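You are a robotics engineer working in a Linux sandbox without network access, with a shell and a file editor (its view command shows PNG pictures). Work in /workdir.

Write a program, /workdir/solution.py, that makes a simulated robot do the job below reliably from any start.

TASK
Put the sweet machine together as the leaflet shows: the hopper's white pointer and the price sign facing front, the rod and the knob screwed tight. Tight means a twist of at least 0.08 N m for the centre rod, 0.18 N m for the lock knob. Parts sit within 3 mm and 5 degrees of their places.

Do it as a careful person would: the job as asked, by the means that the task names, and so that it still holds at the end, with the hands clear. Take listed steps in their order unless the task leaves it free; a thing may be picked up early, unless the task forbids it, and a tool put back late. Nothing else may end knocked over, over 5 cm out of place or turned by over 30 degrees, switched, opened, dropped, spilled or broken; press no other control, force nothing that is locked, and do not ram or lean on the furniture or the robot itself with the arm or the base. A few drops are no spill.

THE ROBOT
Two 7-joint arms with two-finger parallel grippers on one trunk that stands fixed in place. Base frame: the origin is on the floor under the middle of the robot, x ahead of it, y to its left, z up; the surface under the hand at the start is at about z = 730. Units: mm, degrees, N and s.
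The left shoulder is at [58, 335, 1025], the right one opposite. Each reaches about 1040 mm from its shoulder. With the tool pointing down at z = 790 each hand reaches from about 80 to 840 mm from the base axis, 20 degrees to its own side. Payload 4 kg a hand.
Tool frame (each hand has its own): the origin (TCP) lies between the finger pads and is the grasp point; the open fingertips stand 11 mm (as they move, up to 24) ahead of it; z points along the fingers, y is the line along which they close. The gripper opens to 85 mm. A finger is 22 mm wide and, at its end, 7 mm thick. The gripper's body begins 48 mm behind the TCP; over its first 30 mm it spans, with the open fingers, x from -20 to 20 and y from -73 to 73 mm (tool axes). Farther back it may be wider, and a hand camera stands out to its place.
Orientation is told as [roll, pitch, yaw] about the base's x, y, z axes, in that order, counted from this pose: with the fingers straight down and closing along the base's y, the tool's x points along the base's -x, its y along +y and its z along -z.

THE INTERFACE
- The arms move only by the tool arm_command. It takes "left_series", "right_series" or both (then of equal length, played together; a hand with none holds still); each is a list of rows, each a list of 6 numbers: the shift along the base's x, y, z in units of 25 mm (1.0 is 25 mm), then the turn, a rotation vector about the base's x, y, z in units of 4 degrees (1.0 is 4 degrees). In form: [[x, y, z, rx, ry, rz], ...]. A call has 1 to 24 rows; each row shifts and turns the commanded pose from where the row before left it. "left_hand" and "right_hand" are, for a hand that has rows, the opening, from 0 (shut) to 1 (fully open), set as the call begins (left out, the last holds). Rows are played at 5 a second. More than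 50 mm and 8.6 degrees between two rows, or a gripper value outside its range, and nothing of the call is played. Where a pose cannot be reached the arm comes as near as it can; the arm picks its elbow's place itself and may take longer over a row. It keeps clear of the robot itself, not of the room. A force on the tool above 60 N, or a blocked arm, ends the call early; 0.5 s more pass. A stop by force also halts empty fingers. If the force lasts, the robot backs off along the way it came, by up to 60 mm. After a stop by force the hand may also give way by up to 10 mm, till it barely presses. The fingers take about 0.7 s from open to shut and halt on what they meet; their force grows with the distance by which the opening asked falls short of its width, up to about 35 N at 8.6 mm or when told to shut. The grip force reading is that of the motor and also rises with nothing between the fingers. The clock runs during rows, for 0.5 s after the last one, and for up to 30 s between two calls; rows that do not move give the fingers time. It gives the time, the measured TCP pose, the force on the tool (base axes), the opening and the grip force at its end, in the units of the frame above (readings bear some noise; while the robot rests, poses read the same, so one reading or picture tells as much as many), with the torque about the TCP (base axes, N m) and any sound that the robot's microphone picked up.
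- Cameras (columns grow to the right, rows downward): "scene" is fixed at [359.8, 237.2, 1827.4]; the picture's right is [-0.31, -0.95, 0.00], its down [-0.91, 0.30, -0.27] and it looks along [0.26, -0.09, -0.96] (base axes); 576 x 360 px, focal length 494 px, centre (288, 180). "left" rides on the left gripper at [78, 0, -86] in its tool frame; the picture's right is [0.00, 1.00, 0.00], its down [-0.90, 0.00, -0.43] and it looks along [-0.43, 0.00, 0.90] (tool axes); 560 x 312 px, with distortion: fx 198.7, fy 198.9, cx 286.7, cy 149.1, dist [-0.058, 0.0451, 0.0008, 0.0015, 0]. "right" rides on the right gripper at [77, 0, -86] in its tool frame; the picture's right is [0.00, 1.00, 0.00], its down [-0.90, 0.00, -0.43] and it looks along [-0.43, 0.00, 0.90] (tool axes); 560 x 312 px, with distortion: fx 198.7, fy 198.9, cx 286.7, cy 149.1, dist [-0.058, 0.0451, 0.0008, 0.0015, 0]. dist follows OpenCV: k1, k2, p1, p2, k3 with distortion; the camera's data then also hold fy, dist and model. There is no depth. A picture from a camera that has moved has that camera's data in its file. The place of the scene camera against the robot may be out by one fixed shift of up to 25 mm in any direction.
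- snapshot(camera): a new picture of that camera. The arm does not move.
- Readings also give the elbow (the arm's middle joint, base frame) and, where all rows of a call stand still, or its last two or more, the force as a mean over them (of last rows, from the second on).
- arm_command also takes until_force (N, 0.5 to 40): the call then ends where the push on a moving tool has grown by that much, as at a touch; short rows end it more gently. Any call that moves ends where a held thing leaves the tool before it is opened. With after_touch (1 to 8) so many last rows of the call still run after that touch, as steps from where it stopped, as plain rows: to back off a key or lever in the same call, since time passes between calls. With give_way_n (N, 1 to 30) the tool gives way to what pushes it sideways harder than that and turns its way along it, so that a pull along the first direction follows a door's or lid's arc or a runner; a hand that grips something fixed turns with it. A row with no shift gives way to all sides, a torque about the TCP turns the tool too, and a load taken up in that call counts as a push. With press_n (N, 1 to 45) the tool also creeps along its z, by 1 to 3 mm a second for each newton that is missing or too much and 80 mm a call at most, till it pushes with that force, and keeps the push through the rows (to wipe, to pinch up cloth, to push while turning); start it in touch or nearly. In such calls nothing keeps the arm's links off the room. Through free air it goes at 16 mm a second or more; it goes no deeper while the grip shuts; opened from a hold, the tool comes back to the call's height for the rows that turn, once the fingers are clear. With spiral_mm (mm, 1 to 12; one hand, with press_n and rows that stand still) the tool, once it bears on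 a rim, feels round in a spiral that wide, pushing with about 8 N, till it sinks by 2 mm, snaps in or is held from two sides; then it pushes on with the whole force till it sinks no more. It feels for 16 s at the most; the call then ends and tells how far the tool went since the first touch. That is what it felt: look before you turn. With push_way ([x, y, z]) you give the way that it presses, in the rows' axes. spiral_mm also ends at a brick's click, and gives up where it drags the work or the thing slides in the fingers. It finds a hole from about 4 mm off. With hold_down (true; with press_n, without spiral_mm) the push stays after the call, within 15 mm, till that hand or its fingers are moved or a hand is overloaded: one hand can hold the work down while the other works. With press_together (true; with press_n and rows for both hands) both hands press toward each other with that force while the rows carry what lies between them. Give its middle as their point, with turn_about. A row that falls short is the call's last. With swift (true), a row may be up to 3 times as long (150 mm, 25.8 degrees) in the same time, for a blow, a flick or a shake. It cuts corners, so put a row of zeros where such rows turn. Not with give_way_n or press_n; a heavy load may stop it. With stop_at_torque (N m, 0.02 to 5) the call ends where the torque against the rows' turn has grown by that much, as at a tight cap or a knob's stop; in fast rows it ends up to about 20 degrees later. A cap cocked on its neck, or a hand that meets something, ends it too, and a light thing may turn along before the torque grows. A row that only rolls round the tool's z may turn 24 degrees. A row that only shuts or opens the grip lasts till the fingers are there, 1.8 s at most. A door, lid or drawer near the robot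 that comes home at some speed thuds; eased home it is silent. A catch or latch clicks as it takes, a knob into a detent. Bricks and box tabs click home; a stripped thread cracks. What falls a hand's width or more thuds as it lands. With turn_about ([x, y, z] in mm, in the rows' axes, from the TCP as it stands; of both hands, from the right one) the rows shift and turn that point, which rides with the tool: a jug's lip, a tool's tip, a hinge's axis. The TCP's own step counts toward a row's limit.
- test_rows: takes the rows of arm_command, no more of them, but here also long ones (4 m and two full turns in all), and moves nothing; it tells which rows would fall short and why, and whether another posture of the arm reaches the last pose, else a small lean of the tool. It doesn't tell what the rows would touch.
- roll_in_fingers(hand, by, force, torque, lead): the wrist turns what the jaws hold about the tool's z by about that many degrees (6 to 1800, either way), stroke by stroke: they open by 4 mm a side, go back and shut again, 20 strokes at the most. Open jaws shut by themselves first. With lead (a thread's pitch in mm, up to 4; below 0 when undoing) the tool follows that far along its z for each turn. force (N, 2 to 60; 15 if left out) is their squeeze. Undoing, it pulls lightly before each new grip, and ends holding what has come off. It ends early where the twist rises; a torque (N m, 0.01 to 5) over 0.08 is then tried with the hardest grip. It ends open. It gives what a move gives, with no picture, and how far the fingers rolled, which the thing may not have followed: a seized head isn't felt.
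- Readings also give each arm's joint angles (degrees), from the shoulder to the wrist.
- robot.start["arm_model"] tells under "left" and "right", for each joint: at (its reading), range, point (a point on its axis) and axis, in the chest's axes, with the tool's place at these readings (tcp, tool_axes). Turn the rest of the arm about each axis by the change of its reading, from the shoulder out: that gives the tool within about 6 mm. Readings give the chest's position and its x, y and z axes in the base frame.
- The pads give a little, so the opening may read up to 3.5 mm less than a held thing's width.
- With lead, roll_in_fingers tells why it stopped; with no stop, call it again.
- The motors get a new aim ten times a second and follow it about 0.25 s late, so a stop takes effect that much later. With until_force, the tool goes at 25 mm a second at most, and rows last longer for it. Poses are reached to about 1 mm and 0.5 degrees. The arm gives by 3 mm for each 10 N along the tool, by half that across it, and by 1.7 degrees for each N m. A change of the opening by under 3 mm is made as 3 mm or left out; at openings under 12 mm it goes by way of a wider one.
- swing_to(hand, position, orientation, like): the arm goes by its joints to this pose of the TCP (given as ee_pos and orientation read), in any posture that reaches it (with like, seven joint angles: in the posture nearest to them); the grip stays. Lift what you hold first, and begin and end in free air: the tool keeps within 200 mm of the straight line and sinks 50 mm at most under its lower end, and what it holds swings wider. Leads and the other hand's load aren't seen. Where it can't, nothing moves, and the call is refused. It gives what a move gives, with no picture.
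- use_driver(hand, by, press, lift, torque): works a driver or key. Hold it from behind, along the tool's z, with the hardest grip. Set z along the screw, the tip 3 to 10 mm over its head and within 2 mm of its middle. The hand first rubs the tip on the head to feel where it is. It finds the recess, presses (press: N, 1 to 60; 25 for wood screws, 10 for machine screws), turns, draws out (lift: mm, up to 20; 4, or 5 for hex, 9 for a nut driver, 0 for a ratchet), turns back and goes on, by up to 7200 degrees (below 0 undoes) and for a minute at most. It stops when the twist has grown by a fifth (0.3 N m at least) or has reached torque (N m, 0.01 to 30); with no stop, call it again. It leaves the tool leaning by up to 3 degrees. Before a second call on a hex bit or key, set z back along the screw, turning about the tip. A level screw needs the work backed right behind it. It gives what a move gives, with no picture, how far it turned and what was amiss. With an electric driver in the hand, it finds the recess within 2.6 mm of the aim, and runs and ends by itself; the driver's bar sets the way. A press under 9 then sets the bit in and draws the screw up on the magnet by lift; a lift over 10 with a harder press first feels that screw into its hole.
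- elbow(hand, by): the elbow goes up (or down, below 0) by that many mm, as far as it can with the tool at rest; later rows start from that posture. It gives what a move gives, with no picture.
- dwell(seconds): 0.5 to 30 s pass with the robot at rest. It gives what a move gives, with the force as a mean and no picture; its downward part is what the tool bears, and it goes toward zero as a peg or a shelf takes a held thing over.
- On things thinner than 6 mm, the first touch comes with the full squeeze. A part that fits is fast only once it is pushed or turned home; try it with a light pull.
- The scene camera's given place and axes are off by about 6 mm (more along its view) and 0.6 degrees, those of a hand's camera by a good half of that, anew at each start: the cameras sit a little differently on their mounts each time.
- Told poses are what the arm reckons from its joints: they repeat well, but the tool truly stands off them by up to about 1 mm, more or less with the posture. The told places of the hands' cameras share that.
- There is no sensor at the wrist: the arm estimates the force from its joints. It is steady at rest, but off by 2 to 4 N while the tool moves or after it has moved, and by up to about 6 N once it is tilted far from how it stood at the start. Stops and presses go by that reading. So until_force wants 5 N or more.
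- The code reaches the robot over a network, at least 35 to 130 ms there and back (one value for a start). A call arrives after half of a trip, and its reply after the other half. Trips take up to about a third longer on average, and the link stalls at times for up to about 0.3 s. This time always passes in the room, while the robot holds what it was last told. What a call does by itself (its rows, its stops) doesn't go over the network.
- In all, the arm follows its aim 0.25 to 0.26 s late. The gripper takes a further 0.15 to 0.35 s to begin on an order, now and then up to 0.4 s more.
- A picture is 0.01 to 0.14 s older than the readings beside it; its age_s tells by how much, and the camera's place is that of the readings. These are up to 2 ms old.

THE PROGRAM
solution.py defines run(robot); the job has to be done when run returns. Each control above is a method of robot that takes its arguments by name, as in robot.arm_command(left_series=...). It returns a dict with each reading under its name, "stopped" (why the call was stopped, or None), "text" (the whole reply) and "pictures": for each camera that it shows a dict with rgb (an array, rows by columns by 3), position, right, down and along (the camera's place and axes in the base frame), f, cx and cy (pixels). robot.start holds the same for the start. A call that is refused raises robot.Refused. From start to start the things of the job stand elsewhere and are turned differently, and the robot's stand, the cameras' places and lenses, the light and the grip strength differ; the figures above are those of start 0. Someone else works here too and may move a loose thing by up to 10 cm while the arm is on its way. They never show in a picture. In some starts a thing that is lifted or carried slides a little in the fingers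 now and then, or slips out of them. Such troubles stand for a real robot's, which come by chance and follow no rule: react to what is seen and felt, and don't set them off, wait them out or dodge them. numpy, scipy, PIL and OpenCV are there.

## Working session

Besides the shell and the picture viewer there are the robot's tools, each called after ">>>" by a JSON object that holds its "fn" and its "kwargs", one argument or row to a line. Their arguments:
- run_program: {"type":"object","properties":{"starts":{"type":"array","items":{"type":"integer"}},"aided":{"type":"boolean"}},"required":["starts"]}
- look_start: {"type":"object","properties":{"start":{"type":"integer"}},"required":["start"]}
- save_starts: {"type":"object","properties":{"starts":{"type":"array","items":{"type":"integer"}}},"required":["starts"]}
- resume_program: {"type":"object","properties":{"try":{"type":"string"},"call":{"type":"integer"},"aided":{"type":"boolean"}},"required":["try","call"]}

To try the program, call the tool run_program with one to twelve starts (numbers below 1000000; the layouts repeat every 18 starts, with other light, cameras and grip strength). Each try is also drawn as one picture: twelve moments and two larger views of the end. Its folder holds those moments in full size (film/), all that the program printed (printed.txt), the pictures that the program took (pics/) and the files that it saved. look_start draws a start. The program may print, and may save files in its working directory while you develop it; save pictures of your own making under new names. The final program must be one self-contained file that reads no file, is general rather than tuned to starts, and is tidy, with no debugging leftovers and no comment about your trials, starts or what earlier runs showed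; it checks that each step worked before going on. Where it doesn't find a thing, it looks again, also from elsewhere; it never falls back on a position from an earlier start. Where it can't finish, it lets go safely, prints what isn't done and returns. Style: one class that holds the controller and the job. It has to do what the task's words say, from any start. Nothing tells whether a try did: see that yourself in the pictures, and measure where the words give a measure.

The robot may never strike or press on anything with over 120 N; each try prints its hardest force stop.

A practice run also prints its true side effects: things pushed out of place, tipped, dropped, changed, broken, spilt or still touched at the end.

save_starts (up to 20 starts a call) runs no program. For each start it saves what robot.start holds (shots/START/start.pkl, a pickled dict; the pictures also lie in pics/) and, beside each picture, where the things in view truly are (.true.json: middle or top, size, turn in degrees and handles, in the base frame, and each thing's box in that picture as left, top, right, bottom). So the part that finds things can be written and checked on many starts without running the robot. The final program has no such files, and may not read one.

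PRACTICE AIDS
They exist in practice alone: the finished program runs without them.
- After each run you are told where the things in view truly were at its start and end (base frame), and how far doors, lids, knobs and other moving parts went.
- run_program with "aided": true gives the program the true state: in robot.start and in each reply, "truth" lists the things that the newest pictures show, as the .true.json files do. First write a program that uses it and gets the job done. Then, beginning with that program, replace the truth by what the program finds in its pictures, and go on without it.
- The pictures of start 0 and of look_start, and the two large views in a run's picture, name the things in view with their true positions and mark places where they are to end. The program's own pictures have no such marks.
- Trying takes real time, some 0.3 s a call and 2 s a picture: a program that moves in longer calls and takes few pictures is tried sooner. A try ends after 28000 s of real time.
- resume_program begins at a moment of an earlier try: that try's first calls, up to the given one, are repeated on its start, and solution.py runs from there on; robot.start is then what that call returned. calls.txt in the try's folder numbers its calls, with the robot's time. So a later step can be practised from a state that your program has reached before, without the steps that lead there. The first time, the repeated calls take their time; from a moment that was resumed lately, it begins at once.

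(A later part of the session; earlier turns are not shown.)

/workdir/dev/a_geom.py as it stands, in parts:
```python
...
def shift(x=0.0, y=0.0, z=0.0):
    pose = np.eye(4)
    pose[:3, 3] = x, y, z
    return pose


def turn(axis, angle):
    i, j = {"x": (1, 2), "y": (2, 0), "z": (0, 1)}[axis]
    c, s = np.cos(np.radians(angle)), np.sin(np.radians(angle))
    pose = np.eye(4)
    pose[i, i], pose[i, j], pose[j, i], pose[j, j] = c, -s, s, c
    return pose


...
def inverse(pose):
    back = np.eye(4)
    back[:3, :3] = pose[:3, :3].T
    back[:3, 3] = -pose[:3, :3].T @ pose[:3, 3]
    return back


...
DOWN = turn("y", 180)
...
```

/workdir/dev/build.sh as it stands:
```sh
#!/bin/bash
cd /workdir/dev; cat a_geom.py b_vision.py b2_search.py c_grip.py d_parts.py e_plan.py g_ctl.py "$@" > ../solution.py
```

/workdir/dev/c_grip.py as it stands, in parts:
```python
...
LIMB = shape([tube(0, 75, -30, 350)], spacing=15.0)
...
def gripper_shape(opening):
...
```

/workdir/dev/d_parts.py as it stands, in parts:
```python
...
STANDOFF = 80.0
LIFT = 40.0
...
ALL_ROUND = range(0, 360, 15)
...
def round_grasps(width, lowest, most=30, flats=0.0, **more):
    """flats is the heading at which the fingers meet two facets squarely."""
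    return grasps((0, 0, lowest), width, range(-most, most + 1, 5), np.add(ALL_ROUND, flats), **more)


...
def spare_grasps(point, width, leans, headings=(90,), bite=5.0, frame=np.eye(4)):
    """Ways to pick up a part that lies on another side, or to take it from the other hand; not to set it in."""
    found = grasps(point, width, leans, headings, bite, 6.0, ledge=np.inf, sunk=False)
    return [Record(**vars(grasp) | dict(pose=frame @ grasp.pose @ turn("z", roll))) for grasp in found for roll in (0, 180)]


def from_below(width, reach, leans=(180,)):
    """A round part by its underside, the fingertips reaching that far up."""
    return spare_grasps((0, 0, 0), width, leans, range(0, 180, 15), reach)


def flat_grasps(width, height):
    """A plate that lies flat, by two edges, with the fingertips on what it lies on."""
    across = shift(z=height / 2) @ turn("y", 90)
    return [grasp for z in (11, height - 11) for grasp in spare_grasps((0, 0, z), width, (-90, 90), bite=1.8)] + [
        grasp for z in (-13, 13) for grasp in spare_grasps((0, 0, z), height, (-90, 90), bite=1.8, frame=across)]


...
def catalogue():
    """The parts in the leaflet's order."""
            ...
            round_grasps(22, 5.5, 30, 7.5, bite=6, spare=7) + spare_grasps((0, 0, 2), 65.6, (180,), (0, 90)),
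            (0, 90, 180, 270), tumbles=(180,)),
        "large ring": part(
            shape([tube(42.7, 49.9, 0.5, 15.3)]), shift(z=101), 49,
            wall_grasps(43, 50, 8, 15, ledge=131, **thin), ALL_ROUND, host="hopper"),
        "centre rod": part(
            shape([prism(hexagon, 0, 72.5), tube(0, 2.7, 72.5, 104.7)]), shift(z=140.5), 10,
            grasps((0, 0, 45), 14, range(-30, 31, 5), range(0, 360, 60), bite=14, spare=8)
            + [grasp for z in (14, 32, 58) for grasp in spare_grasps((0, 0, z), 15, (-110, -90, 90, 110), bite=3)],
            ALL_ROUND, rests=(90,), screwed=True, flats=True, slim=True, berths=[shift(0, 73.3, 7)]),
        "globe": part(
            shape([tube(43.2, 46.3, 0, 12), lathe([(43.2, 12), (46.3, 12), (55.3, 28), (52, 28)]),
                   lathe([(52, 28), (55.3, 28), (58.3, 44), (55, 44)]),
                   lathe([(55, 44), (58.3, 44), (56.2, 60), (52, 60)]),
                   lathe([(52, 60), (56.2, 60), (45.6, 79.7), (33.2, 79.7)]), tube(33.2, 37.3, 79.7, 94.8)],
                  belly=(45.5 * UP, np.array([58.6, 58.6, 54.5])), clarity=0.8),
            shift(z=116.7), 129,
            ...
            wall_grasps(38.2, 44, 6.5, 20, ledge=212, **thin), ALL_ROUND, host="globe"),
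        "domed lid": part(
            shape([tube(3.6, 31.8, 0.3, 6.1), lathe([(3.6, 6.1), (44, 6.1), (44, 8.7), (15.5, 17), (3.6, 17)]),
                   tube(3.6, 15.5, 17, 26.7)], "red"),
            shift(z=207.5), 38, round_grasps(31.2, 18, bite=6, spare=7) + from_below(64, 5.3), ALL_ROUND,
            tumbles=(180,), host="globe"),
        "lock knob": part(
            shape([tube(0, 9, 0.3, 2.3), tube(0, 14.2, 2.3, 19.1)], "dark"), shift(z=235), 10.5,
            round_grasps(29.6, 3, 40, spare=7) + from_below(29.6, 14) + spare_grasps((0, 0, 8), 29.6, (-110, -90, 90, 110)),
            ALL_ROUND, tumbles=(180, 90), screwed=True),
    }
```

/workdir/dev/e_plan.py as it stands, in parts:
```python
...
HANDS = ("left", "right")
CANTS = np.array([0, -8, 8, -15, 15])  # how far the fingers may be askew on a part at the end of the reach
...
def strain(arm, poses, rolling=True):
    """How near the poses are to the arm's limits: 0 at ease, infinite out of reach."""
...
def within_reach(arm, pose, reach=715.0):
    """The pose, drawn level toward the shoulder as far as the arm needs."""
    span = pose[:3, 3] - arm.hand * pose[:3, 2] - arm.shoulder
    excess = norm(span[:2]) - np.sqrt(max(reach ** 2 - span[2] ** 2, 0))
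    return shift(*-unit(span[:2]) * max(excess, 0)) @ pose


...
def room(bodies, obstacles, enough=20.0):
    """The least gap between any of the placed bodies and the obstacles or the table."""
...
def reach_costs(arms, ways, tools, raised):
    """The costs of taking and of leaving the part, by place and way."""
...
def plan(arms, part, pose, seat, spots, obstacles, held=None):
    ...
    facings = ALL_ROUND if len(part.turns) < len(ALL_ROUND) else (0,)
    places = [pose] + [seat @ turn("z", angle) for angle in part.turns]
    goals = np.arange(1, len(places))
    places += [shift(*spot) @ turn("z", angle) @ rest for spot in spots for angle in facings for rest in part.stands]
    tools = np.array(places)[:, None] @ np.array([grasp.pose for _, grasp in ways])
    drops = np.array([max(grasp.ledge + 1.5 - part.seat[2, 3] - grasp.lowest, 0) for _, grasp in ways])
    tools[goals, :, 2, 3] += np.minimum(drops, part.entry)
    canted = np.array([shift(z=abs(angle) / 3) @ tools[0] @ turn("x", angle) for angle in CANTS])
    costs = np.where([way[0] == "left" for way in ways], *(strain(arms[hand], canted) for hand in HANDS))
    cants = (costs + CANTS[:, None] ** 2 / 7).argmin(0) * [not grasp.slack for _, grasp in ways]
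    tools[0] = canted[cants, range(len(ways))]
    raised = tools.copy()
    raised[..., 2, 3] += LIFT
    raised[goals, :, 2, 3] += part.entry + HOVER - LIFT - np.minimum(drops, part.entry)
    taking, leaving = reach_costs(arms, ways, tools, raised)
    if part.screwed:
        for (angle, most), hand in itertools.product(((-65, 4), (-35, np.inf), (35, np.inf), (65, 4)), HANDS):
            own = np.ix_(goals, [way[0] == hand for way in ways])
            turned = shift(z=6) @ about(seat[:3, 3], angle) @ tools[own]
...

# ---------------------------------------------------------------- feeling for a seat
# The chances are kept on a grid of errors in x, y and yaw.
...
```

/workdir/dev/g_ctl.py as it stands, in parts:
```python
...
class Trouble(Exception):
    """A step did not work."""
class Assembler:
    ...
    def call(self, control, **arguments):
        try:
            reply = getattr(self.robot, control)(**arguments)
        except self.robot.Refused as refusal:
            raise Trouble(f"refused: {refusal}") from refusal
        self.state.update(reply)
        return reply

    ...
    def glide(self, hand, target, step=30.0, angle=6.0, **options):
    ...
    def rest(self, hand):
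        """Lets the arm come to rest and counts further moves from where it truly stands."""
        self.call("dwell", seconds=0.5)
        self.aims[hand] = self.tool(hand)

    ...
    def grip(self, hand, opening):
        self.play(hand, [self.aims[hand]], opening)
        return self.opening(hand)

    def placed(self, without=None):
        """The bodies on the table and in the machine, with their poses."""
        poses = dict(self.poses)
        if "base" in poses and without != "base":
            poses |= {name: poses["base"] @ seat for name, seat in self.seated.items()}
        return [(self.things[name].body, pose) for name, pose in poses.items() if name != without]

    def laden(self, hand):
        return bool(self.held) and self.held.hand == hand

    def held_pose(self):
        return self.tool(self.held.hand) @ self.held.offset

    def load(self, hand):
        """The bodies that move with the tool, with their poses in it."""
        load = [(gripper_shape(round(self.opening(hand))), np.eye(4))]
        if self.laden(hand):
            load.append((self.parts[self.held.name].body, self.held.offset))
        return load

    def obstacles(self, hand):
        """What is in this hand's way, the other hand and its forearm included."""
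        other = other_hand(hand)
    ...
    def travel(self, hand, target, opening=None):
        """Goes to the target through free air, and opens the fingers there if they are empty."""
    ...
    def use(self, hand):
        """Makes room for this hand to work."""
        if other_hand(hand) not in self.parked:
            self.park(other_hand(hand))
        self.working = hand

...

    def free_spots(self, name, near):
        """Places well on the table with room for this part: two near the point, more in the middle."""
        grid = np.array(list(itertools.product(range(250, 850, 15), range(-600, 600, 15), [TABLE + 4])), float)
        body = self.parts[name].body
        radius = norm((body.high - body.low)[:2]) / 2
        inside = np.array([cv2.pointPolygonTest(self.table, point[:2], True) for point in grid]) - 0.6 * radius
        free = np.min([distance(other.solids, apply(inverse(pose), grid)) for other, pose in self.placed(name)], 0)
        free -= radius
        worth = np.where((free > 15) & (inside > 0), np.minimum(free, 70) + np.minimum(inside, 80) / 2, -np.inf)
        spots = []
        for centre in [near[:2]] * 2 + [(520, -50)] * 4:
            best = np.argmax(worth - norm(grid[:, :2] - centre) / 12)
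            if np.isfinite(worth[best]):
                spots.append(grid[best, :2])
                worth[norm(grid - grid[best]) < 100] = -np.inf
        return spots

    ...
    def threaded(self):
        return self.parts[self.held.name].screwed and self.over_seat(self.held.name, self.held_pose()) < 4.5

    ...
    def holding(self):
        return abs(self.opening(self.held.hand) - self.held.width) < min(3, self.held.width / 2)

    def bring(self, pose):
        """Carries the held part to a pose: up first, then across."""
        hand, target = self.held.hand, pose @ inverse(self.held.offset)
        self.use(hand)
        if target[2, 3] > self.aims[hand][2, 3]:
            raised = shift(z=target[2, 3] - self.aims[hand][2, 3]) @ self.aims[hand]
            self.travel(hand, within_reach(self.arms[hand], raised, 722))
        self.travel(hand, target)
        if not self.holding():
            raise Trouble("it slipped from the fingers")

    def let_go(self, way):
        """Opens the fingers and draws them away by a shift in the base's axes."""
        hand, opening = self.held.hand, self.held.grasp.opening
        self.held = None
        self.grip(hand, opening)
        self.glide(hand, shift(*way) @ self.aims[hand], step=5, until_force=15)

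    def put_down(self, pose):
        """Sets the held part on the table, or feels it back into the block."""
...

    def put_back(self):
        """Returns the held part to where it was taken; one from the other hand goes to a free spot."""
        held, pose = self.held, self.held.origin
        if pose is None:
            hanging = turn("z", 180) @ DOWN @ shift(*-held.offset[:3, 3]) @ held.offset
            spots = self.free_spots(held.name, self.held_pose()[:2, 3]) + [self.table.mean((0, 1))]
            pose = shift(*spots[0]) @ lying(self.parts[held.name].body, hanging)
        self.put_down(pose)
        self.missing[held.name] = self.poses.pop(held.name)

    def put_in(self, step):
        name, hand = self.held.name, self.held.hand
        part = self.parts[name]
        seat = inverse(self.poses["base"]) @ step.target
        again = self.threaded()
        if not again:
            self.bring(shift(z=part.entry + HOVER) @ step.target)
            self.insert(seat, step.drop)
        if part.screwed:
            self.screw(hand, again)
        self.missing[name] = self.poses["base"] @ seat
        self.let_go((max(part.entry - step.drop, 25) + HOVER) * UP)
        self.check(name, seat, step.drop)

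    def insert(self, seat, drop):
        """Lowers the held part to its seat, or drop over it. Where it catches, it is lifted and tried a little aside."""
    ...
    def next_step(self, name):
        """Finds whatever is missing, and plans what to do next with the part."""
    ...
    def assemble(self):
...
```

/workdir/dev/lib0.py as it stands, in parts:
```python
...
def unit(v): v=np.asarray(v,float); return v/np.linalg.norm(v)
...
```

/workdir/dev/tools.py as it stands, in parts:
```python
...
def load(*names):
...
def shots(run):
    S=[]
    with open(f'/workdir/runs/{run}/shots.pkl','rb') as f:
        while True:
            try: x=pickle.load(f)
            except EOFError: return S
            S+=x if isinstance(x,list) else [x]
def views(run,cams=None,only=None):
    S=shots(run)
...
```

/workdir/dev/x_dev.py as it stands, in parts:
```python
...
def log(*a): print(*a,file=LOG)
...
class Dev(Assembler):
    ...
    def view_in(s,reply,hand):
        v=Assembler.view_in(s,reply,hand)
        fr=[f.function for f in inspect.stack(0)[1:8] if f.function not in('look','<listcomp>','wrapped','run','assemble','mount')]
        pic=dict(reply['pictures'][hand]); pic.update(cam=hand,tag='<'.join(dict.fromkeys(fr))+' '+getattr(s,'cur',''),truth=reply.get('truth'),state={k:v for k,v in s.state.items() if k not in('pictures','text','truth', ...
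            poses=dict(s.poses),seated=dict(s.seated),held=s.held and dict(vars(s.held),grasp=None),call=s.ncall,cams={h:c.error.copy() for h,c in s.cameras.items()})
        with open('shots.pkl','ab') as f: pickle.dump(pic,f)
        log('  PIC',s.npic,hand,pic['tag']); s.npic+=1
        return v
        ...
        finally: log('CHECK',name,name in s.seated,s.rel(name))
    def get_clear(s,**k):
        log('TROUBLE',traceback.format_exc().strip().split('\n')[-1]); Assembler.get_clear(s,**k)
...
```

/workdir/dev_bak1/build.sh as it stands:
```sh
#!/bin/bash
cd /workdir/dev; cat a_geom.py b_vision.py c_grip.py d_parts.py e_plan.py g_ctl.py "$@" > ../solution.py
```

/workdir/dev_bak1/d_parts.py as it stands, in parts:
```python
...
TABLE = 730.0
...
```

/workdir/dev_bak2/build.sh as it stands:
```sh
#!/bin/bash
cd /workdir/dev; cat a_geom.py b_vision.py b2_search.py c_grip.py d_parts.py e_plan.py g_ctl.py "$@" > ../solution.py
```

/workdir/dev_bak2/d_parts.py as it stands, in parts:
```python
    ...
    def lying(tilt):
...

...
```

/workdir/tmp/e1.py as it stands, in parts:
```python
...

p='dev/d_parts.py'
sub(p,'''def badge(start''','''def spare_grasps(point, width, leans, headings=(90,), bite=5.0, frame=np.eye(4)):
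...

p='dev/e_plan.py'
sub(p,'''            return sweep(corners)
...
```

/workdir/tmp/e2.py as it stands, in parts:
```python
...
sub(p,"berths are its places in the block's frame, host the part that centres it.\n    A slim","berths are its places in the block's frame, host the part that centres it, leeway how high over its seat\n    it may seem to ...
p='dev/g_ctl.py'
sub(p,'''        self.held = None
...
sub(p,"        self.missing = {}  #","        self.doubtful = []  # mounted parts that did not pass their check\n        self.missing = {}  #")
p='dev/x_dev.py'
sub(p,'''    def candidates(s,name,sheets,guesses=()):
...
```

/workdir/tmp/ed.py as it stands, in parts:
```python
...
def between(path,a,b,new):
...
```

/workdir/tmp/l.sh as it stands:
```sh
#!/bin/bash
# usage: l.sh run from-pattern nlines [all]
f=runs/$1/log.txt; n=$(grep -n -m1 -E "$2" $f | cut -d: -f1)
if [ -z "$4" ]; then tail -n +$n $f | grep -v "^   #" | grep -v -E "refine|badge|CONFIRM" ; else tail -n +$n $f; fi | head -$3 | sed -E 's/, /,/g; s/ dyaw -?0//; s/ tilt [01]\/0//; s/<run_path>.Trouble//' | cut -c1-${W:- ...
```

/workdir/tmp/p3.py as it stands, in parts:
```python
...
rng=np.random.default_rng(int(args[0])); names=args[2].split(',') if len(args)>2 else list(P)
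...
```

```bash
cd /workdir && ls -la runs/*/shots.pkl 2>/dev/null | awk '{print $5,$9}' | tr '\n' ';'; echo; for r in 020_start4 020_start7; do echo == $r; grep -n -E "INJECT|thud|sound" runs/$r/log.txt | sed -E 's/->.*\]  ?//' | cut -c1-150 | tr '\n' ';'; echo; done; grep -c thud runs/01[89]*/log.txt
```

```text
7920516 runs/003_start15/shots.pkl;1055720 runs/004_start12/shots.pkl;7359478 runs/005_start11/shots.pkl;19006580 runs/006_start4/shots.pkl;22180104 runs/009_start1/shots.pkl;38550545 runs/010_start1/shots.pkl;19012512 runs/011_start1/shots.pkl;5810335 runs/012_start1/shots.pkl;5811207 runs/013_start1/shots.pkl;5810804 runs/014_start1/shots.pkl;9502114 runs/015_start0/shots.pkl;9502423 runs/015_start13/shots.pkl;9502332 runs/015_start16/shots.pkl;9502179 runs/015_start3/shots.pkl;9502114 runs/015_start5/shots.pkl;9502116 runs/015_start9/shots.pkl;19112163 runs/016_start0/shots.pkl;36646569 runs/016_start13/shots.pkl;18054480 runs/016_start3/shots.pkl;37205669 runs/016_start4/shots.pkl;29223990 runs/016_start8/shots.pkl;14862199 runs/016_start9/shots.pkl;20664262 runs/018_start1/shots.pkl;
== 020_start4
164:INJECT catch dish 124 23;165:   #142 t=280.7 r arm_c n=1 {'right_hand': 0.73} {'heard': 'thud'};256:INJECT coin box 38 27;599:INJECT chute plate 110 8;730:INJECT price sign 84 41;731:   #635 t=1197.0 r arm_c n=1 {'right_hand': 0.21} {'heard': 'thud'};903:INJECT coin plate 73 36;904:   #837 t=1532.3 r arm_c n=1 {'right_hand': 0.94} {'heard': 'thud'};991:   #907 t=1652.1 l arm_c n=1 {'left_hand': 0.93} {'heard': 'thud'};1118:INJECT hopper 67 44;1197:INJECT dosing wheel 48 27;1263:INJECT stirrer 124 30;1264:   #1122 t=2023.7 r arm_c n=1 {'right_hand': 0.43} {'heard': 'thud'};1332:INJECT large ring 80 22;1410:INJECT centre rod 126 16;1411:   #1256 t=2246.4 r arm_c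 n=1 {'right_hand': 0.36} {'heard': 'thud, thud'};1748:INJECT globe 82 29;1749:   #1588 t=2861.5 l arm_c n=1 {'left_hand': 1.0} {'heard': 'thud'};1833:   #1668 t=3021.2 r arm_c n=1 {'right_hand': 1.0} {'heard': 'thud'};1903:   #1732 t=3136.0 r arm_c n=1 {'right_hand': 1.0} {'heard': 'thud'};1968:   #1788 t=3244.2 r arm_c n=1 {'right_hand': 1.0} {'heard': 'thud'};2063:INJECT small ring 88 12;2064:   #1873 t=3401.1 r arm_c n=1 {'right_hand': 0.26} {'heard': 'thud'};2378:INJECT domed lid 79 30;2443:INJECT lock knob 52 31;2444:   #2224 t=4038.4 r arm_c n=1 {'right_hand': 0.52} {'heard': 'thud'};
== 020_start7
138:INJECT catch dish 53 14;229:INJECT coin box 31 37;350:INJECT chute plate 77 14;351:   #301 t=518.6 r arm_c n=1 {'right_hand': 0.94} {'heard': 'thud'};480:INJECT price sign 55 20;481:   #408 t=703.7 r arm_c n=1 {'right_hand': 0.21} {'heard': 'thud'};649:INJECT coin plate 92 45;650:   #525 t=894.2 r arm_c n=1 {'right_hand': 0.94} {'heard': 'thud'};2056:INJECT hopper 46 28;2133:INJECT dosing wheel 34 23;2211:INJECT stirrer 122 28;2212:   #2304 t=4187.0 r arm_c n=1 {'right_hand': 0.43} {'heard': 'thud'};2285:INJECT large ring 80 11;2286:   #2372 t=4294.4 l arm_c n=1 {'left_hand': 0.26} {'heard': 'thud'};2350:INJECT centre rod 49 31;2351:   #2428 t=4388.6 r arm_c n=1 {'right_hand': 0.36} {'heard': 'thud'};2529:   #2611 t=4729.8 l arm_c n=10 {'until_force': 15} {'heard': 'thud'};2554:INJECT globe 67 0;2555:   #2635 t=4765.7 r arm_c n=1 {'right_hand': 1.0} {'heard': 'thud'};2628:INJECT small ring 45 12;2703:INJECT domed lid 104 4;2704:   #2770 t=5017.3 r arm_c n=1 {'right_hand': 0.54} {'heard': 'thud'};2791:INJECT lock knob 81 39;2792:   #2847 t=5142.5 r arm_c n=1 {'right_hand': 0.53} {'heard': 'thud'};
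runs/018_start0/log.txt:0
runs/018_start1/log.txt:0
runs/018_start2/log.txt:0
runs/018_start3/log.txt:0
runs/018_start5/log.txt:1
runs/018_start9/log.txt:0
runs/019_start1/log.txt:0
runs/019_start3/log.txt:0
runs/019_start5/log.txt:3
runs/019_start9/log.txt:0
```

```bash
cd /workdir && tmp/l.sh 020_start4 "INJECT chute" 34; grep -n -B2 -A12 "LOWER chute" runs/020_start4/log.txt | tail -32 | sed -E 's/, /,/g' | cut -c1-170
```

```text
INJECT chute plate 110 8
TROUBLE : DROP
  PIC 97 right look_round<relocate<next_step chute plate
  PIC 98 right look_round<relocate<next_step chute plate
  PIC 99 right look_round<relocate<next_step chute plate
  CAND chute plate [(0.7,[446,-450,743],90),(0.59,[446,-450,743],90),(0.39,[445,-449,738],40),(0.38,[428,-444,742],90)]
DECIDE chute plate True err [0.7,-0.3,0.1] tilt 90/90
PLAN chute plate right legs 2  w 27 call 543
  PIC 100 right take chute plate
  PIC 101 right take chute plate
  PIC 102 right review_grip<put_down chute plate
  REVIEW [0.3,0.2,0.8,0.2,-4.4,0.3] err [0.4,1.3,-1.6] tilt 86/91
  LOWER chute plate left -0.0 tried [273.0,-69.7,-10.5,-74.2,-60.8,60.8] F [-1.1,-1.6,-1.2]
PLAN chute plate left legs 1  w 27 call 567
  PIC 103 left take chute plate
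  PIC 104 left take chute plate
  PIC 105 left look_aside<measure_held<insert<put_in chute plate
  PIC 106 left measure_held<insert<put_in chute plate
  PIC 107 right look_from<measure_held<insert<put_in chute plate
  MACHINE 0.73 err [0.9,-0.2,-0.4]
  MACHINE 0.67 err [-0.6,-1.4,-0.1]
  MEASURE chute plate 0.62 step [-0.3,-0.2,-0.0,-0.4,0.0,0.1] err [-0.1,0.4,0.6] | seen off [0.9,-1.0,99.0,-0.1,0.0,0.2] TRUE off [1.5,-0.1,98.0] yaw 0 tilt 0
  LOWER chute plate left 83.1 tried [0.3,0.6,83.3,0.3,0.2,-0.1] F [1.3,-0.8,1.1]
  LOWER chute plate left 21.2 tried [-0.1,-1.1,21.3,0.1,0.2,-0.2] F [0.9,0.6,-1.8]
  PIC 108 left measure_held<insert<put_in chute plate
  MACHINE 0.62 err [2.2,-0.8,-0.3]
  MEASURE chute plate 0.61 step [0.2,-0.1,-0.4,-0.1,-0.2,0.3] err [-0.5,0.2,-0.0] | seen off [-0.1,-3.0,21.3,0.2,0.5,-0.0] TRUE off [0.5,-0.2,21.0] yaw 0 tilt 0
  PIC 109 left check<put_in chute plate
  PIC 110 left look_from<check<put_in chute plate
  MACHINE 0.74 err [1.2,-0.2,-0.6]
  MACHINE 0.74 err [-0.1,-0.5,-0.6]
  MEASURE chute plate 0.62 step [0.1,-0.7,-0.4,0.6,-0.0,0.2] err [2.6,0.8,-0.8] | seen off [0.5,0.2,-0.3,0.6,-0.0,-0.1] TRUE off [1.6,-1.1,0.0] yaw 0 tilt 0
CHECK chute plate True TRUE off [1.6,-1.1,0.0] yaw 0 tilt 0
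PLAN price sign right legs 1  w 3 call 617
647-   #568 t=1079.9 r arm_c n=11  -> [419.6,-520.9,1060.1] F[-0.6,-0.5,0.1] M[0.07,-0.08,0.15] o=39.5 q=[-5,14,30,88,-7,78,9]  
648-   #569 t=1081.5 r arm_c n=1 {'right_hand': 1.0} -> [419.7,-520.6,1059.6] F[-0.7,-0.5,-0.1] M[0.08,-0.1,0.15] o=85.2 q=[-5,14,30,88,-7,78,9]  
649-   #570 t=1087.0 l arm_c n=24  -> [525.6,-237.9,817.3] F[-1.1,-2.8,-0.8] M[0.51,-0.09,0.08] o=84.8 q=[20,68,-35,60,-15,43,84]  
650-  PIC 103 left take chute plate
651-  CONFIRM<  chute plate err [-1.0,1.0,0.1] dyaw 0 tilt 90/90
652-    refine 1 0.78 [1.4,-0.7,-0.0,-0.1,-0.0,0.1]
653-    refine 1 0.83 [0.0,-0.0,-0.0,-0.0,-0.0,0.0]
654-  CONFIRM chute plate err [0.4,0.3,0.1] dyaw 0 tilt 90/90
655-   #573 t=1089.8 l arm_c n=1 {'left_hand': 0.46} -> [525.6,-237.8,817.6] F[-1.6,-1.9,-0.9] M[0.39,-0.36,0.08] o=39.5 q=[20,68,-35,60,-15,43,84]  
--
678-   #595 t=1127.3 l arm_c n=1  -> [561.0,-62.8,870.1] F[1.3,-0.5,0.5] M[0.31,0.33,-0.05] o=28.0 q=[70,43,26,102,68,16,65]  
679-   #597 t=1131.0 l arm_c n=22 {'until_force': 6} -> [560.9,-62.9,865.6] F[1.0,-0.9,0.9] M[0.28,0.22,0.21] o=28.0 q=[71,44,28,102,69,15,63] stopped in row 10 (left han
680:  LOWER chute plate left 83.1 tried [0.3,0.6,83.3,0.3,0.2,-0.1] F [1.3,-0.8,1.1]
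681-   #599 t=1132.8 l arm_c n=1  -> [561.2,-62.3,868.5] F[0.7,-1.7,-1.2] M[0.42,0.02,0.31] o=28.0 q=[69,43,25,101,67,17,66]  
682-   #600 t=1133.6 l arm_c n=1  -> [560.2,-62.5,868.2] F[0.9,-1.0,-1.0] M[0.44,0.16,0.22] o=28.0 q=[69,43,26,102,68,16,65]  
683-   #602 t=1135.5 l arm_c n=1  -> [559.0,-62.4,869.4] F[-0.1,-0.3,-1.1] M[0.38,0.05,0.1] o=28.0 q=[69,43,25,102,67,17,66]  
684-   #604 t=1141.6 l arm_c n=22 {'until_force': 6} -> [559.7,-61.9,847.2] F[1.1,-0.4,-0.5] M[0.26,0.18,0.26] o=28.0 q=[72,47,29,102,71,13,60]  
685-   #605 t=1146.7 l arm_c n=22 {'until_force': 6} -> [559.8,-62.2,825.0] F[-0.3,0.5,0.0] M[0.33,0.32,0.18] o=28.0 q=[75,51,35,103,74,8,53]  
686-   #606 t=1151.5 l arm_c n=21 {'until_force': 6} -> [559.5,-62.4,804.1] F[0.9,0.2,-2.1] M[0.24,0.11,0.07] o=28.0 q=[79,56,42,103,75,2,47]  
687:  LOWER chute plate left 21.2 tried [-0.1,-1.1,21.3,0.1,0.2,-0.2] F [0.9,0.6,-1.8]
688-  PIC 108 left measure_held<insert<put_in chute plate
689-  MACHINE 0.62 err [2.2,-0.8,-0.3] dyaw -0 tilt 0/0
690-  MEASURE chute plate 0.61 step [0.2,-0.1,-0.4,-0.1,-0.2,0.3] err [-0.5,0.2,-0.0] dyaw -0 tilt 1/0 | seen off [-0.1,-3.0,21.3,0.2,0.5,-0.0] TRUE off [0.5,-0.2,21.0] y
691-   #610 t=1155.2 l arm_c n=1 {'left_hand': 0.46} -> [559.6,-62.4,804.2] F[0.9,0.6,-1.1] M[0.2,0.09,0.07] o=39.5 q=[79,56,42,103,75,2,47]  
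692-   #611 t=1159.0 l arm_c n=16 {'until_force': 15} -> [559.5,-62.5,879.9] F[-0.7,0.1,-1.1] M[0.28,-0.13,0.21] o=39.5 q=[68,42,23,101,67,19,68]  
693-  PIC 109 left check<put_in chute plate
694-   #614 t=1162.3 l arm_c n=7  -> [559.2,-64.1,901.0] F[0.1,-0.1,-1.2] M[0.19,0.02,0.07] o=39.5 q=[30,47,-22,64,26,64,124]  
695-   #615 t=1163.8 l arm_c n=1 {'left_hand': 1.0} -> [559.1,-64.0,900.8] F[0.2,-0.1,-1.1] M[0.19,0.03,0.06] o=85.2 q=[30,47,-22,65,26,64,124]  
696-  PIC 110 left look_from<check<put_in chute plate
697-  MACHINE 0.74 err [1.2,-0.2,-0.6] dyaw 0 tilt 0/0
698-  MACHINE 0.74 err [-0.1,-0.5,-0.6] dyaw 0 tilt 0/0
699-  MEASURE chute plate 0.62 step [0.1,-0.7,-0.4,0.6,-0.0,0.2] err [2.6,0.8,-0.8] dyaw 0 tilt 1/0 | seen off [0.5,0.2,-0.3,0.6,-0.0,-0.1] TRUE off [1.6,-1.1,0.0] yaw 0 
```

View /workdir/runs/020_start7/film.png

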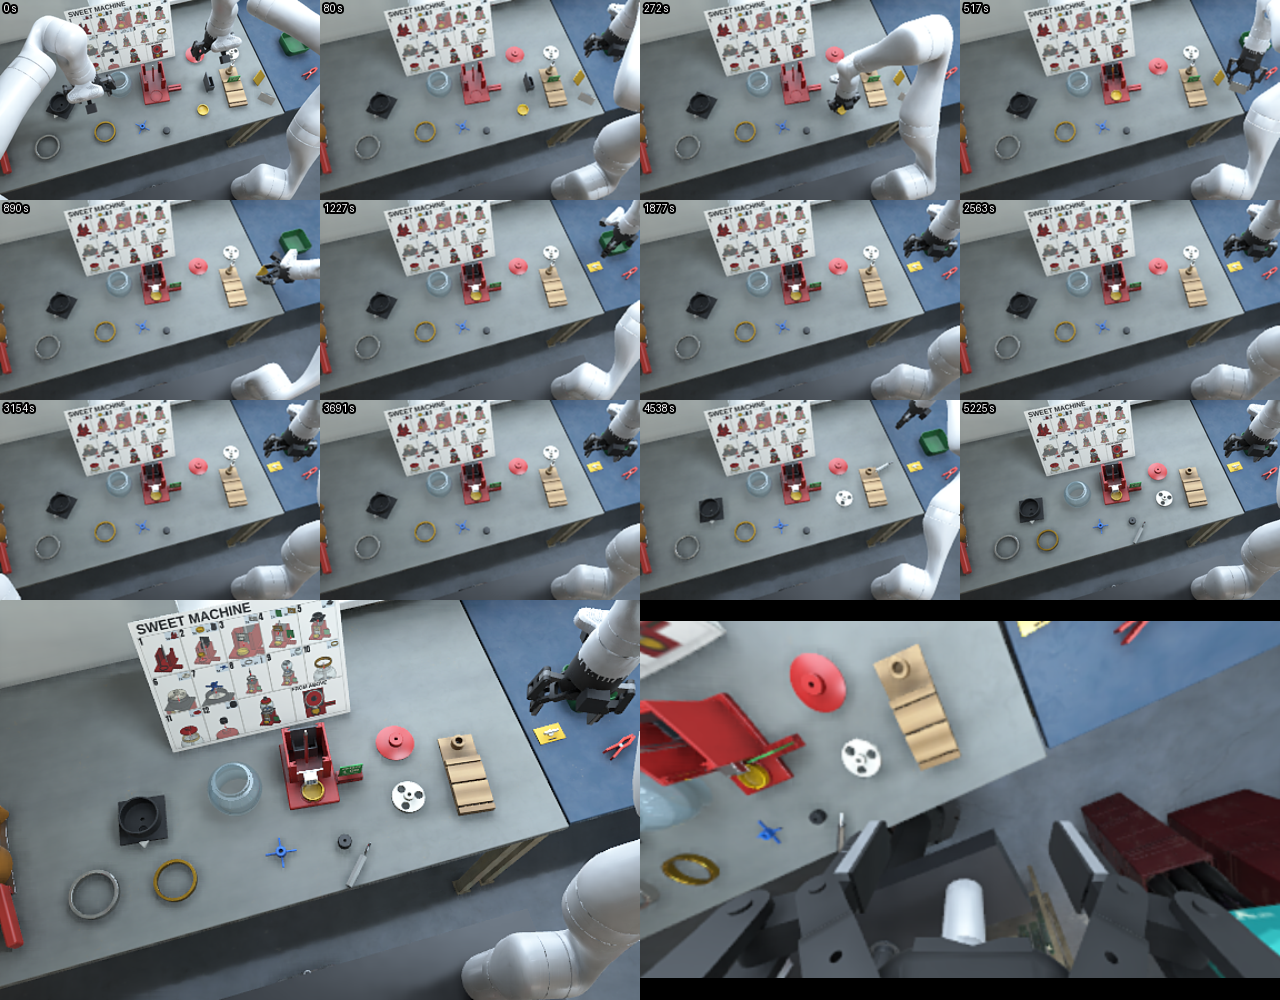

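```bash
cd /workdir && W=150 tmp/l.sh 020_start4 "INJECT globe" 32; W=150 tmp/l.sh 020_start4 "INJECT centre" 50 | grep -v PIC
```

```text
INJECT globe 82 29
TROUBLE : DROP
  PIC 299 left look_round<relocate<next_step globe
  PIC 300 left look_round<relocate<next_step globe
  PIC 301 left look_round<relocate<next_step globe
  CAND globe [(0.33,[841,98,783],117),(0.3,[840,104,786],119),(0.28,[793,353,777],0),(0.28,[842,110,783],118)]
  PIC 302 left look_round<decide<relocate<next_step globe
  PIC 303 left look_round<decide<relocate<next_step globe
  PIC 304 left look_round<decide<relocate<next_step globe
  CAND globe [(0.3,[770,-22,786],89),(0.28,[896,106,788],107),(0.25,[881,100,777],0),(0.23,[775,-6,787],93)]
  PIC 305 left look_round<decide<relocate<next_step globe
  PIC 306 left look_round<decide<relocate<next_step globe
  PIC 307 left look_round<decide<relocate<next_step globe
  CAND globe [(0.77,[803,362,777],180),(0.35,[810,367,777],1),(0.34,[797,362,777],0),(0.24,[790,360,777],179)]
DECIDE globe True err [0.0,0.4,0.7] tilt 180/180
PLAN globe left legs 2  w 4.5 call 1625
  PIC 308 left take globe
  PIC 309 left take globe
PLAN globe right legs 2 HANDOVER w 75 call 1641
  PIC 310 left review_grip<take globe
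  REVIEW [1.1,1.4,0.2,1.3,0.3,-0.5] err [-0.3,-0.3,-0.5] tilt 80/80
  PIC 311 right take globe
  PIC 312 right take globe
TROUBLE : no free way for the right hand
TROUBLE : no free way for the right hand
  PIC 313 left look_round<relocate<next_step globe
  PIC 314 left look_round<relocate<next_step globe
  PIC 315 left look_round<relocate<next_step globe
  CAND globe [(0.71,[739,0,777],180),(0.34,[748,-3,777],1),(0.34,[745,0,786],120),(0.31,[743,-3,786],120)]
DECIDE globe True err [8.8,-121.3,-144.3] tilt 180/80
PLAN globe left legs 2  w 4.5 call 1683
  PIC 316 left take globe
INJECT centre rod 126 16
TROUBLE : DROP
  CAND centre rod [(0.57,[780,-348,736],93),(0.57,[780,-348,736],93),(0.5,[758,-324,737],90),(0.49,[758,-324,736],89)]
  CAND centre rod [(0.62,[779,-349,737],90),(0.61,[779,-349,737],90),(0.61,[779,-349,737],90),(0.59,[779,-349,740],88)]
DECIDE centre rod True err [-0.4,-0.1,0.3] tilt 90/90
TROUBLE : there is no way to go on with it
  CAND centre rod [(0.54,[779,-349,737],90),(0.53,[780,-347,737],90),(0.45,[759,-323,737],90),(0.43,[773,-338,737],90)]
  CAND centre rod [(0.6,[779,-348,737],90),(0.47,[781,-347,737],90),(0.4,[760,-323,737],90),(0.4,[771,-335,737],90)]
DECIDE centre rod True err [-0.4,0.1,0.3] tilt 90/90
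TROUBLE : there is no way to go on with it
  CAND centre rod [(0.52,[781,-348,737],90),(0.46,[791,-358,737],90),(0.44,[760,-324,737],90),(0.44,[773,-338,737],90)]
  CAND centre rod [(0.48,[779,-349,737],90),(0.42,[775,-339,737],90),(0.41,[781,-347,737],90),(0.4,[760,-323,737],90)]
  CAND centre rod [(0.25,[701,-156,737],90),(0.22,[717,-127,737],90),(0.21,[709,-138,737],90),(0.2,[703,-186,737],90)]
  CAND centre rod [(0.2,[838,-239,737],90),(0.18,[845,-213,739],91),(0.17,[865,-113,737],90),(0.17,[842,-235,738],89)]
DECIDE centre rod True err [-0.4,-0.1,0.3] tilt 90/90
TROUBLE : there is no way to go on with it
  CAND centre rod [(0.51,[780,-348,737],90),(0.44,[760,-323,737],90),(0.41,[778,-343,737],90),(0.41,[791,-359,737],90)]
  CAND centre rod [(0.46,[781,-347,737],90),(0.41,[773,-338,737],90),(0.4,[760,-322,737],90),(0.39,[794,-362,737],90)]
DECIDE centre rod True err [1.2,1.8,0.2] tilt 90/90
PLAN centre rod right legs 2  w 15 call 1373
```

```bash
cd /workdir && export OMP_NUM_THREADS=1; python - <<'EOF'
import sys; sys.path.insert(0,'tmp'); from ed import *
f='dev/e_plan.py'
sub(f,'''    costs = np.where([way[0] == "left" for way in ways], *(strain(arms[hand], canted) for hand in HANDS))
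    cants = (costs + CANTS[:, None] ** 2 / 7).argmin(0) * [not grasp.slack for _, grasp in ways]
''','''    costs, _ = reach_costs(arms, ways, canted, shift(z=LIFT) @ canted)
    cants = (costs + CANTS[:, None] ** 2 / 7).argmin(0) * [not grasp.slack for _, grasp in ways]
''')
sub(f,'''# ---------------------------------------------------------------- feeling for a seat''','''def spare_place(arm, load, poses, obstacles):
    """Of the poses for the held part, the one that the arm reaches best with room for the fingers, if any."""
    tools = np.array(poses) @ inverse(load[1][1])
    costs = strain(arm, tools) + strain(arm, shift(z=LIFT) @ tools) + 40 * (1 + tools[:, 2, 2]) ** 2
    for number in np.argsort(costs):
        bodies = [(load[0][0], tools[number] @ shift(z=-3)), (gripper_shape(85), tools[number] @ shift(z=-STANDOFF))]
        if costs[number] < 15 and room(bodies, obstacles, 2.0) >= 1:
            return poses[number]
    return None


# ---------------------------------------------------------------- feeling for a seat''')
f='dev/d_parts.py'
sub(f,'''+ [grasp for z in (14, 32, 58) for grasp in spare_grasps((0, 0, z), 15, (-110, -90, 90, 110), bite=3)],''',
'''+ from_the_side(15, (14, 55), 3),''')
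sub(f,'''round_grasps(29.6, 3, 40, spare=7) + from_below(29.6, 14) + spare_grasps((0, 0, 8), 29.6, (-110, -90, 90, 110)),''',
'''round_grasps(29.6, 3, 40, spare=7) + from_below(29.6, 14) + from_the_side(29.6, (8,), 5),''')
sub(f,'''def flat_grasps(''','''def from_the_side(width, heights, bite):
    """A round part across its axis."""
    return [grasp for z in heights for grasp in spare_grasps((0, 0, z), width, (65, 90, 115), range(0, 360, 30), bite)]


def flat_grasps(''')
f='dev/g_ctl.py'
between(f,'    def put_back(self):','    def put_in(','''    def put_back(self):
        """Returns the held part to where it was taken; one from the other hand goes to a free spot."""
        held, part, pose = self.held, self.parts[self.held.name], self.held.origin
        spots = self.free_spots(held.name, self.held_pose()[:2, 3])
        choices = [[self.poses["block"] @ berth for berth in part.berths if "block" in self.poses]] + [
            [shift(*spot) @ turn("z", angle) @ rest for spot in spots for angle in ALL_ROUND for rest in rests]
            for rests in (part.stands + part.rests + part.tumbles, [lying(part.body, DOWN @ held.offset)])]
        for poses in filter(None, choices):
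            if pose is None:
                pose = spare_place(self.arms[held.hand], self.load(held.hand), poses, self.placed())
        if pose is None:
            raise Trouble("there is no place for it")
        self.put_down(pose)
        self.missing[held.name] = self.poses.pop(held.name)
        self.ghosts.append((held.name, pose))

''')
sub(f,'''            if self.laden(hand):
                self.missing[self.held.name], self.held = self.held_pose(), None
''','''            if self.laden(hand):
                if self.holding() and not self.threaded():
                    with contextlib.suppress(Trouble):
                        self.glide(hand, shift(z=TABLE - self.aims[hand][2, 3]) @ self.aims[hand], 4, until_force=6)
                self.missing[self.held.name], self.held = self.held_pose(), None
''')
between(f,'    def bring(self, pose):','    def let_go(','''    def bring(self, pose):
        """Carries the held part to a pose: up first, and away from the table's edge, then across."""
        hand, target = self.held.hand, pose @ inverse(self.held.offset)
        self.use(hand)
        here = self.aims[hand]
        if target[2, 3] > here[2, 3]:
            inward = unit(self.table.mean((0, 1)) - here[:2, 3]) * np.clip(70 - self.inland(here[:2, 3]), 0, 50)
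            self.travel(hand, within_reach(self.arms[hand], shift(*inward, target[2, 3] - here[2, 3]) @ here, 722))
        self.travel(hand, target)
        if not self.holding():
            raise Trouble("it slipped from the fingers")

''')
sub(f,'''        inside = np.array([cv2.pointPolygonTest(self.table, point[:2], True) for point in grid]) - 0.6 * radius
''','''        inside = np.array([self.inland(point) for point in grid]) - 0.6 * radius
''')
sub(f,'''    def free_spots(self''','''    def inland(self, point):
        """How far the point lies within the table's known part."""
        return cv2.pointPolygonTest(self.table, point[:2].tolist(), True)

    def free_spots(self''')
sub('dev/x_dev.py',"with open('shots.pkl','ab')","with open(f'shots{s.npic//50:02d}.pkl','ab')")
sub('dev/x_dev.py',"    def get_clear(s,**k):","""    def next_step(s,name):
        r=Assembler.next_step(s,name)
        if r is None:
            s.nfail=getattr(s,'nfail',0)+1; log('NOPLAN',name,s.nfail)
            pickle.dump(dict(name=name,poses=s.poses,seated=s.seated,table=s.table,held=s.held,pose=s.held_pose() if s.held else s.poses[name],arms=s.arms),open(f'noplan{s.nfail}.pkl','wb'))
        return r
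    def get_clear(s,**k):""")
sub('dev/tools.py','''    with open(f'/workdir/runs/{run}/shots.pkl','rb') as f:
        while True:
            try: x=pickle.load(f)
            except EOFError: return S
            S+=x if isinstance(x,list) else [x]
''','''    import glob
    for path in sorted(glob.glob(f'/workdir/runs/{run}/shots*.pkl')):
      with open(path,'rb') as f:
        while True:
            try: x=pickle.load(f)
            except EOFError: break
            S+=x if isinstance(x,list) else [x]
    return S
''')
EOF
cat > dev/x_drop.py <<'EOF'


class Enough(LookupError): pass
NAMES=list(catalogue())
SETS={0:(NAMES[:5],NAMES[:5]),1:(NAMES[5:10],NAMES[5:10]),2:(['hopper','large ring']+NAMES[9:],NAMES[10:]),
      3:(['price sign','centre rod','lock knob'],['price sign','centre rod','lock knob'])}
class Dropper(Dev):
    def __init__(s,robot):
        Dev.__init__(s,robot); n=s.start_no=int(os.getcwd().split('start')[-1]); s.rng=np.random.default_rng(n); s.dropped=set(); s.broken=False
        s.todo,s.which=SETS[n//1000%10]; s.tilt=[(0,25),(70,120)][n//10000%10]; s.count=0
    def inject(s,name):
        if name in s.dropped or s.held.origin is None or name not in s.which: return
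        s.dropped.add(name); h=s.held.hand; rng=s.rng
        for _ in range(200):
            up=rng.uniform(40,150); tilt=rng.uniform(*s.tilt); az=rng.uniform(0,360)
            t=shift(z=up)@s.aims[h]
            if s.tilt[0]>0: t[:2,3]=s.free_spots(name,t[:2,3])[rng.integers(3)]; t[2,3]=TABLE+rng.uniform(90,150)
            else: t[:2,3]+=unit(s.table.mean((0,1))-t[:2,3])*np.clip(70-s.inland(t[:2,3]),0,50)*up/200
            t[:3,:3]=(turn('z',az)@turn('x',tilt)@turn('z',-az)@t)[:3,:3]
            if strain(s.arms[h],t)<3 and room([(b,t@o) for b,o in s.load(h)]+[(LIMB,t@shift(z=-470))],s.obstacles(h),20)>=20: break
        else: return
        s.travel(h,t); s.rest(h); log('INJECT',name,round(up),round(tilt))
        w=s.held.width; s.grip(h,w+15); s.call('dwell',seconds=1); s.grip(h,max(w-14,0))
        raise Trouble('DROP')
    def put_in(s,step):
        if not s.broken: return Dev.put_in(s,step)
        s.held.origin=None; n=s.held.name; s.put_back(); s.poses[n]=s.missing.pop(n)
    def get_clear(s,**k):
        s.count+=1; Dev.get_clear(s,**k)
        if s.count>5 and not k: raise Enough('too many troubles')
    def mount(s,name):
        if name not in s.todo: return
        s.count=0
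        try: Dev.mount(s,name)
        except LookupError as e:
            print('FAILED',name,e); s.broken=name not in('catch dish','price sign','dosing wheel','stirrer','small ring','coin box','domed lid'); s.get_clear(keep=False); s.missing.pop(name,None)
    def recheck(s,name): pass
def run(robot):
    np.set_printoptions(suppress=True); cv2.setNumThreads(1)
    d=Dropper(robot); d.assemble(); print('pecks',{k[:7]:v for k,v in d.pecks.items() if v>2},'pics',d.npic,'cpu',round(time.process_time()))
EOF
timeout 500 python tmp/p3.py 3 12 rod,knob,sign; python tmp/p.py "[9,3,5,6]"
python -c "
for n in (10000,11000,12000,13000): print([(k,k%18) for k in range(n,n+18) if k%18 in (2,6,8,10,11,13,14,16)])"
```

```text
price sign 0 90 tH. tH. X tH. tH. tH. tH. tH. tdtH. tH. tH. tdtH. 2s
centre rod 0 90 tdtH. tH. tdtH. tdtH. tH. tH. X tH. tH. tdtH. tH. tH. 1s
lock knob 0 0 t. t. t. t. t. t. t. t. t. t. t. t. 4s
lock knob 1 180 tH. tH. tH. tH. tH. tH. tH. tH. tH. tH. tH. tH. 3s
lock knob 2 90 tH. tH. tH. tH. tH. tH. tH. tH. tH. tH. tH. tH. 2s
start 9 | coin plate taker2 HO>l2 IN 1s
start 3 | coin plate taker2 HO>l2 IN 0s | hopper takel2 down takel1 IN 1s | globe takel2 down taker1 IN 0s
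start 5 | coin plate taker2 HO>l2 IN 1s
start 6 | coin plate taker2 HO>l2 IN 0s
[(10000, 10), (10001, 11), (10003, 13), (10004, 14), (10006, 16), (10010, 2), (10014, 6), (10016, 8)]
[(11000, 2), (11004, 6), (11006, 8), (11008, 10), (11009, 11), (11011, 13), (11012, 14), (11014, 16)]
[(12001, 13), (12002, 14), (12004, 16), (12008, 2), (12012, 6), (12014, 8), (12016, 10), (12017, 11)]
[(13002, 6), (13004, 8), (13006, 10), (13007, 11), (13009, 13), (13010, 14), (13012, 16), (13016, 2)]
```

```bash
cd /workdir && dev/build.sh x_dev.py x_drop.py && python -c "import ast;ast.parse(open('solution.py').read())" && rm -rf runs/00[2-9]* runs/01[0-5]* && df -h . | tail -1
```

```text
/dev/vda        252G  1.7G   80G   3% /
```

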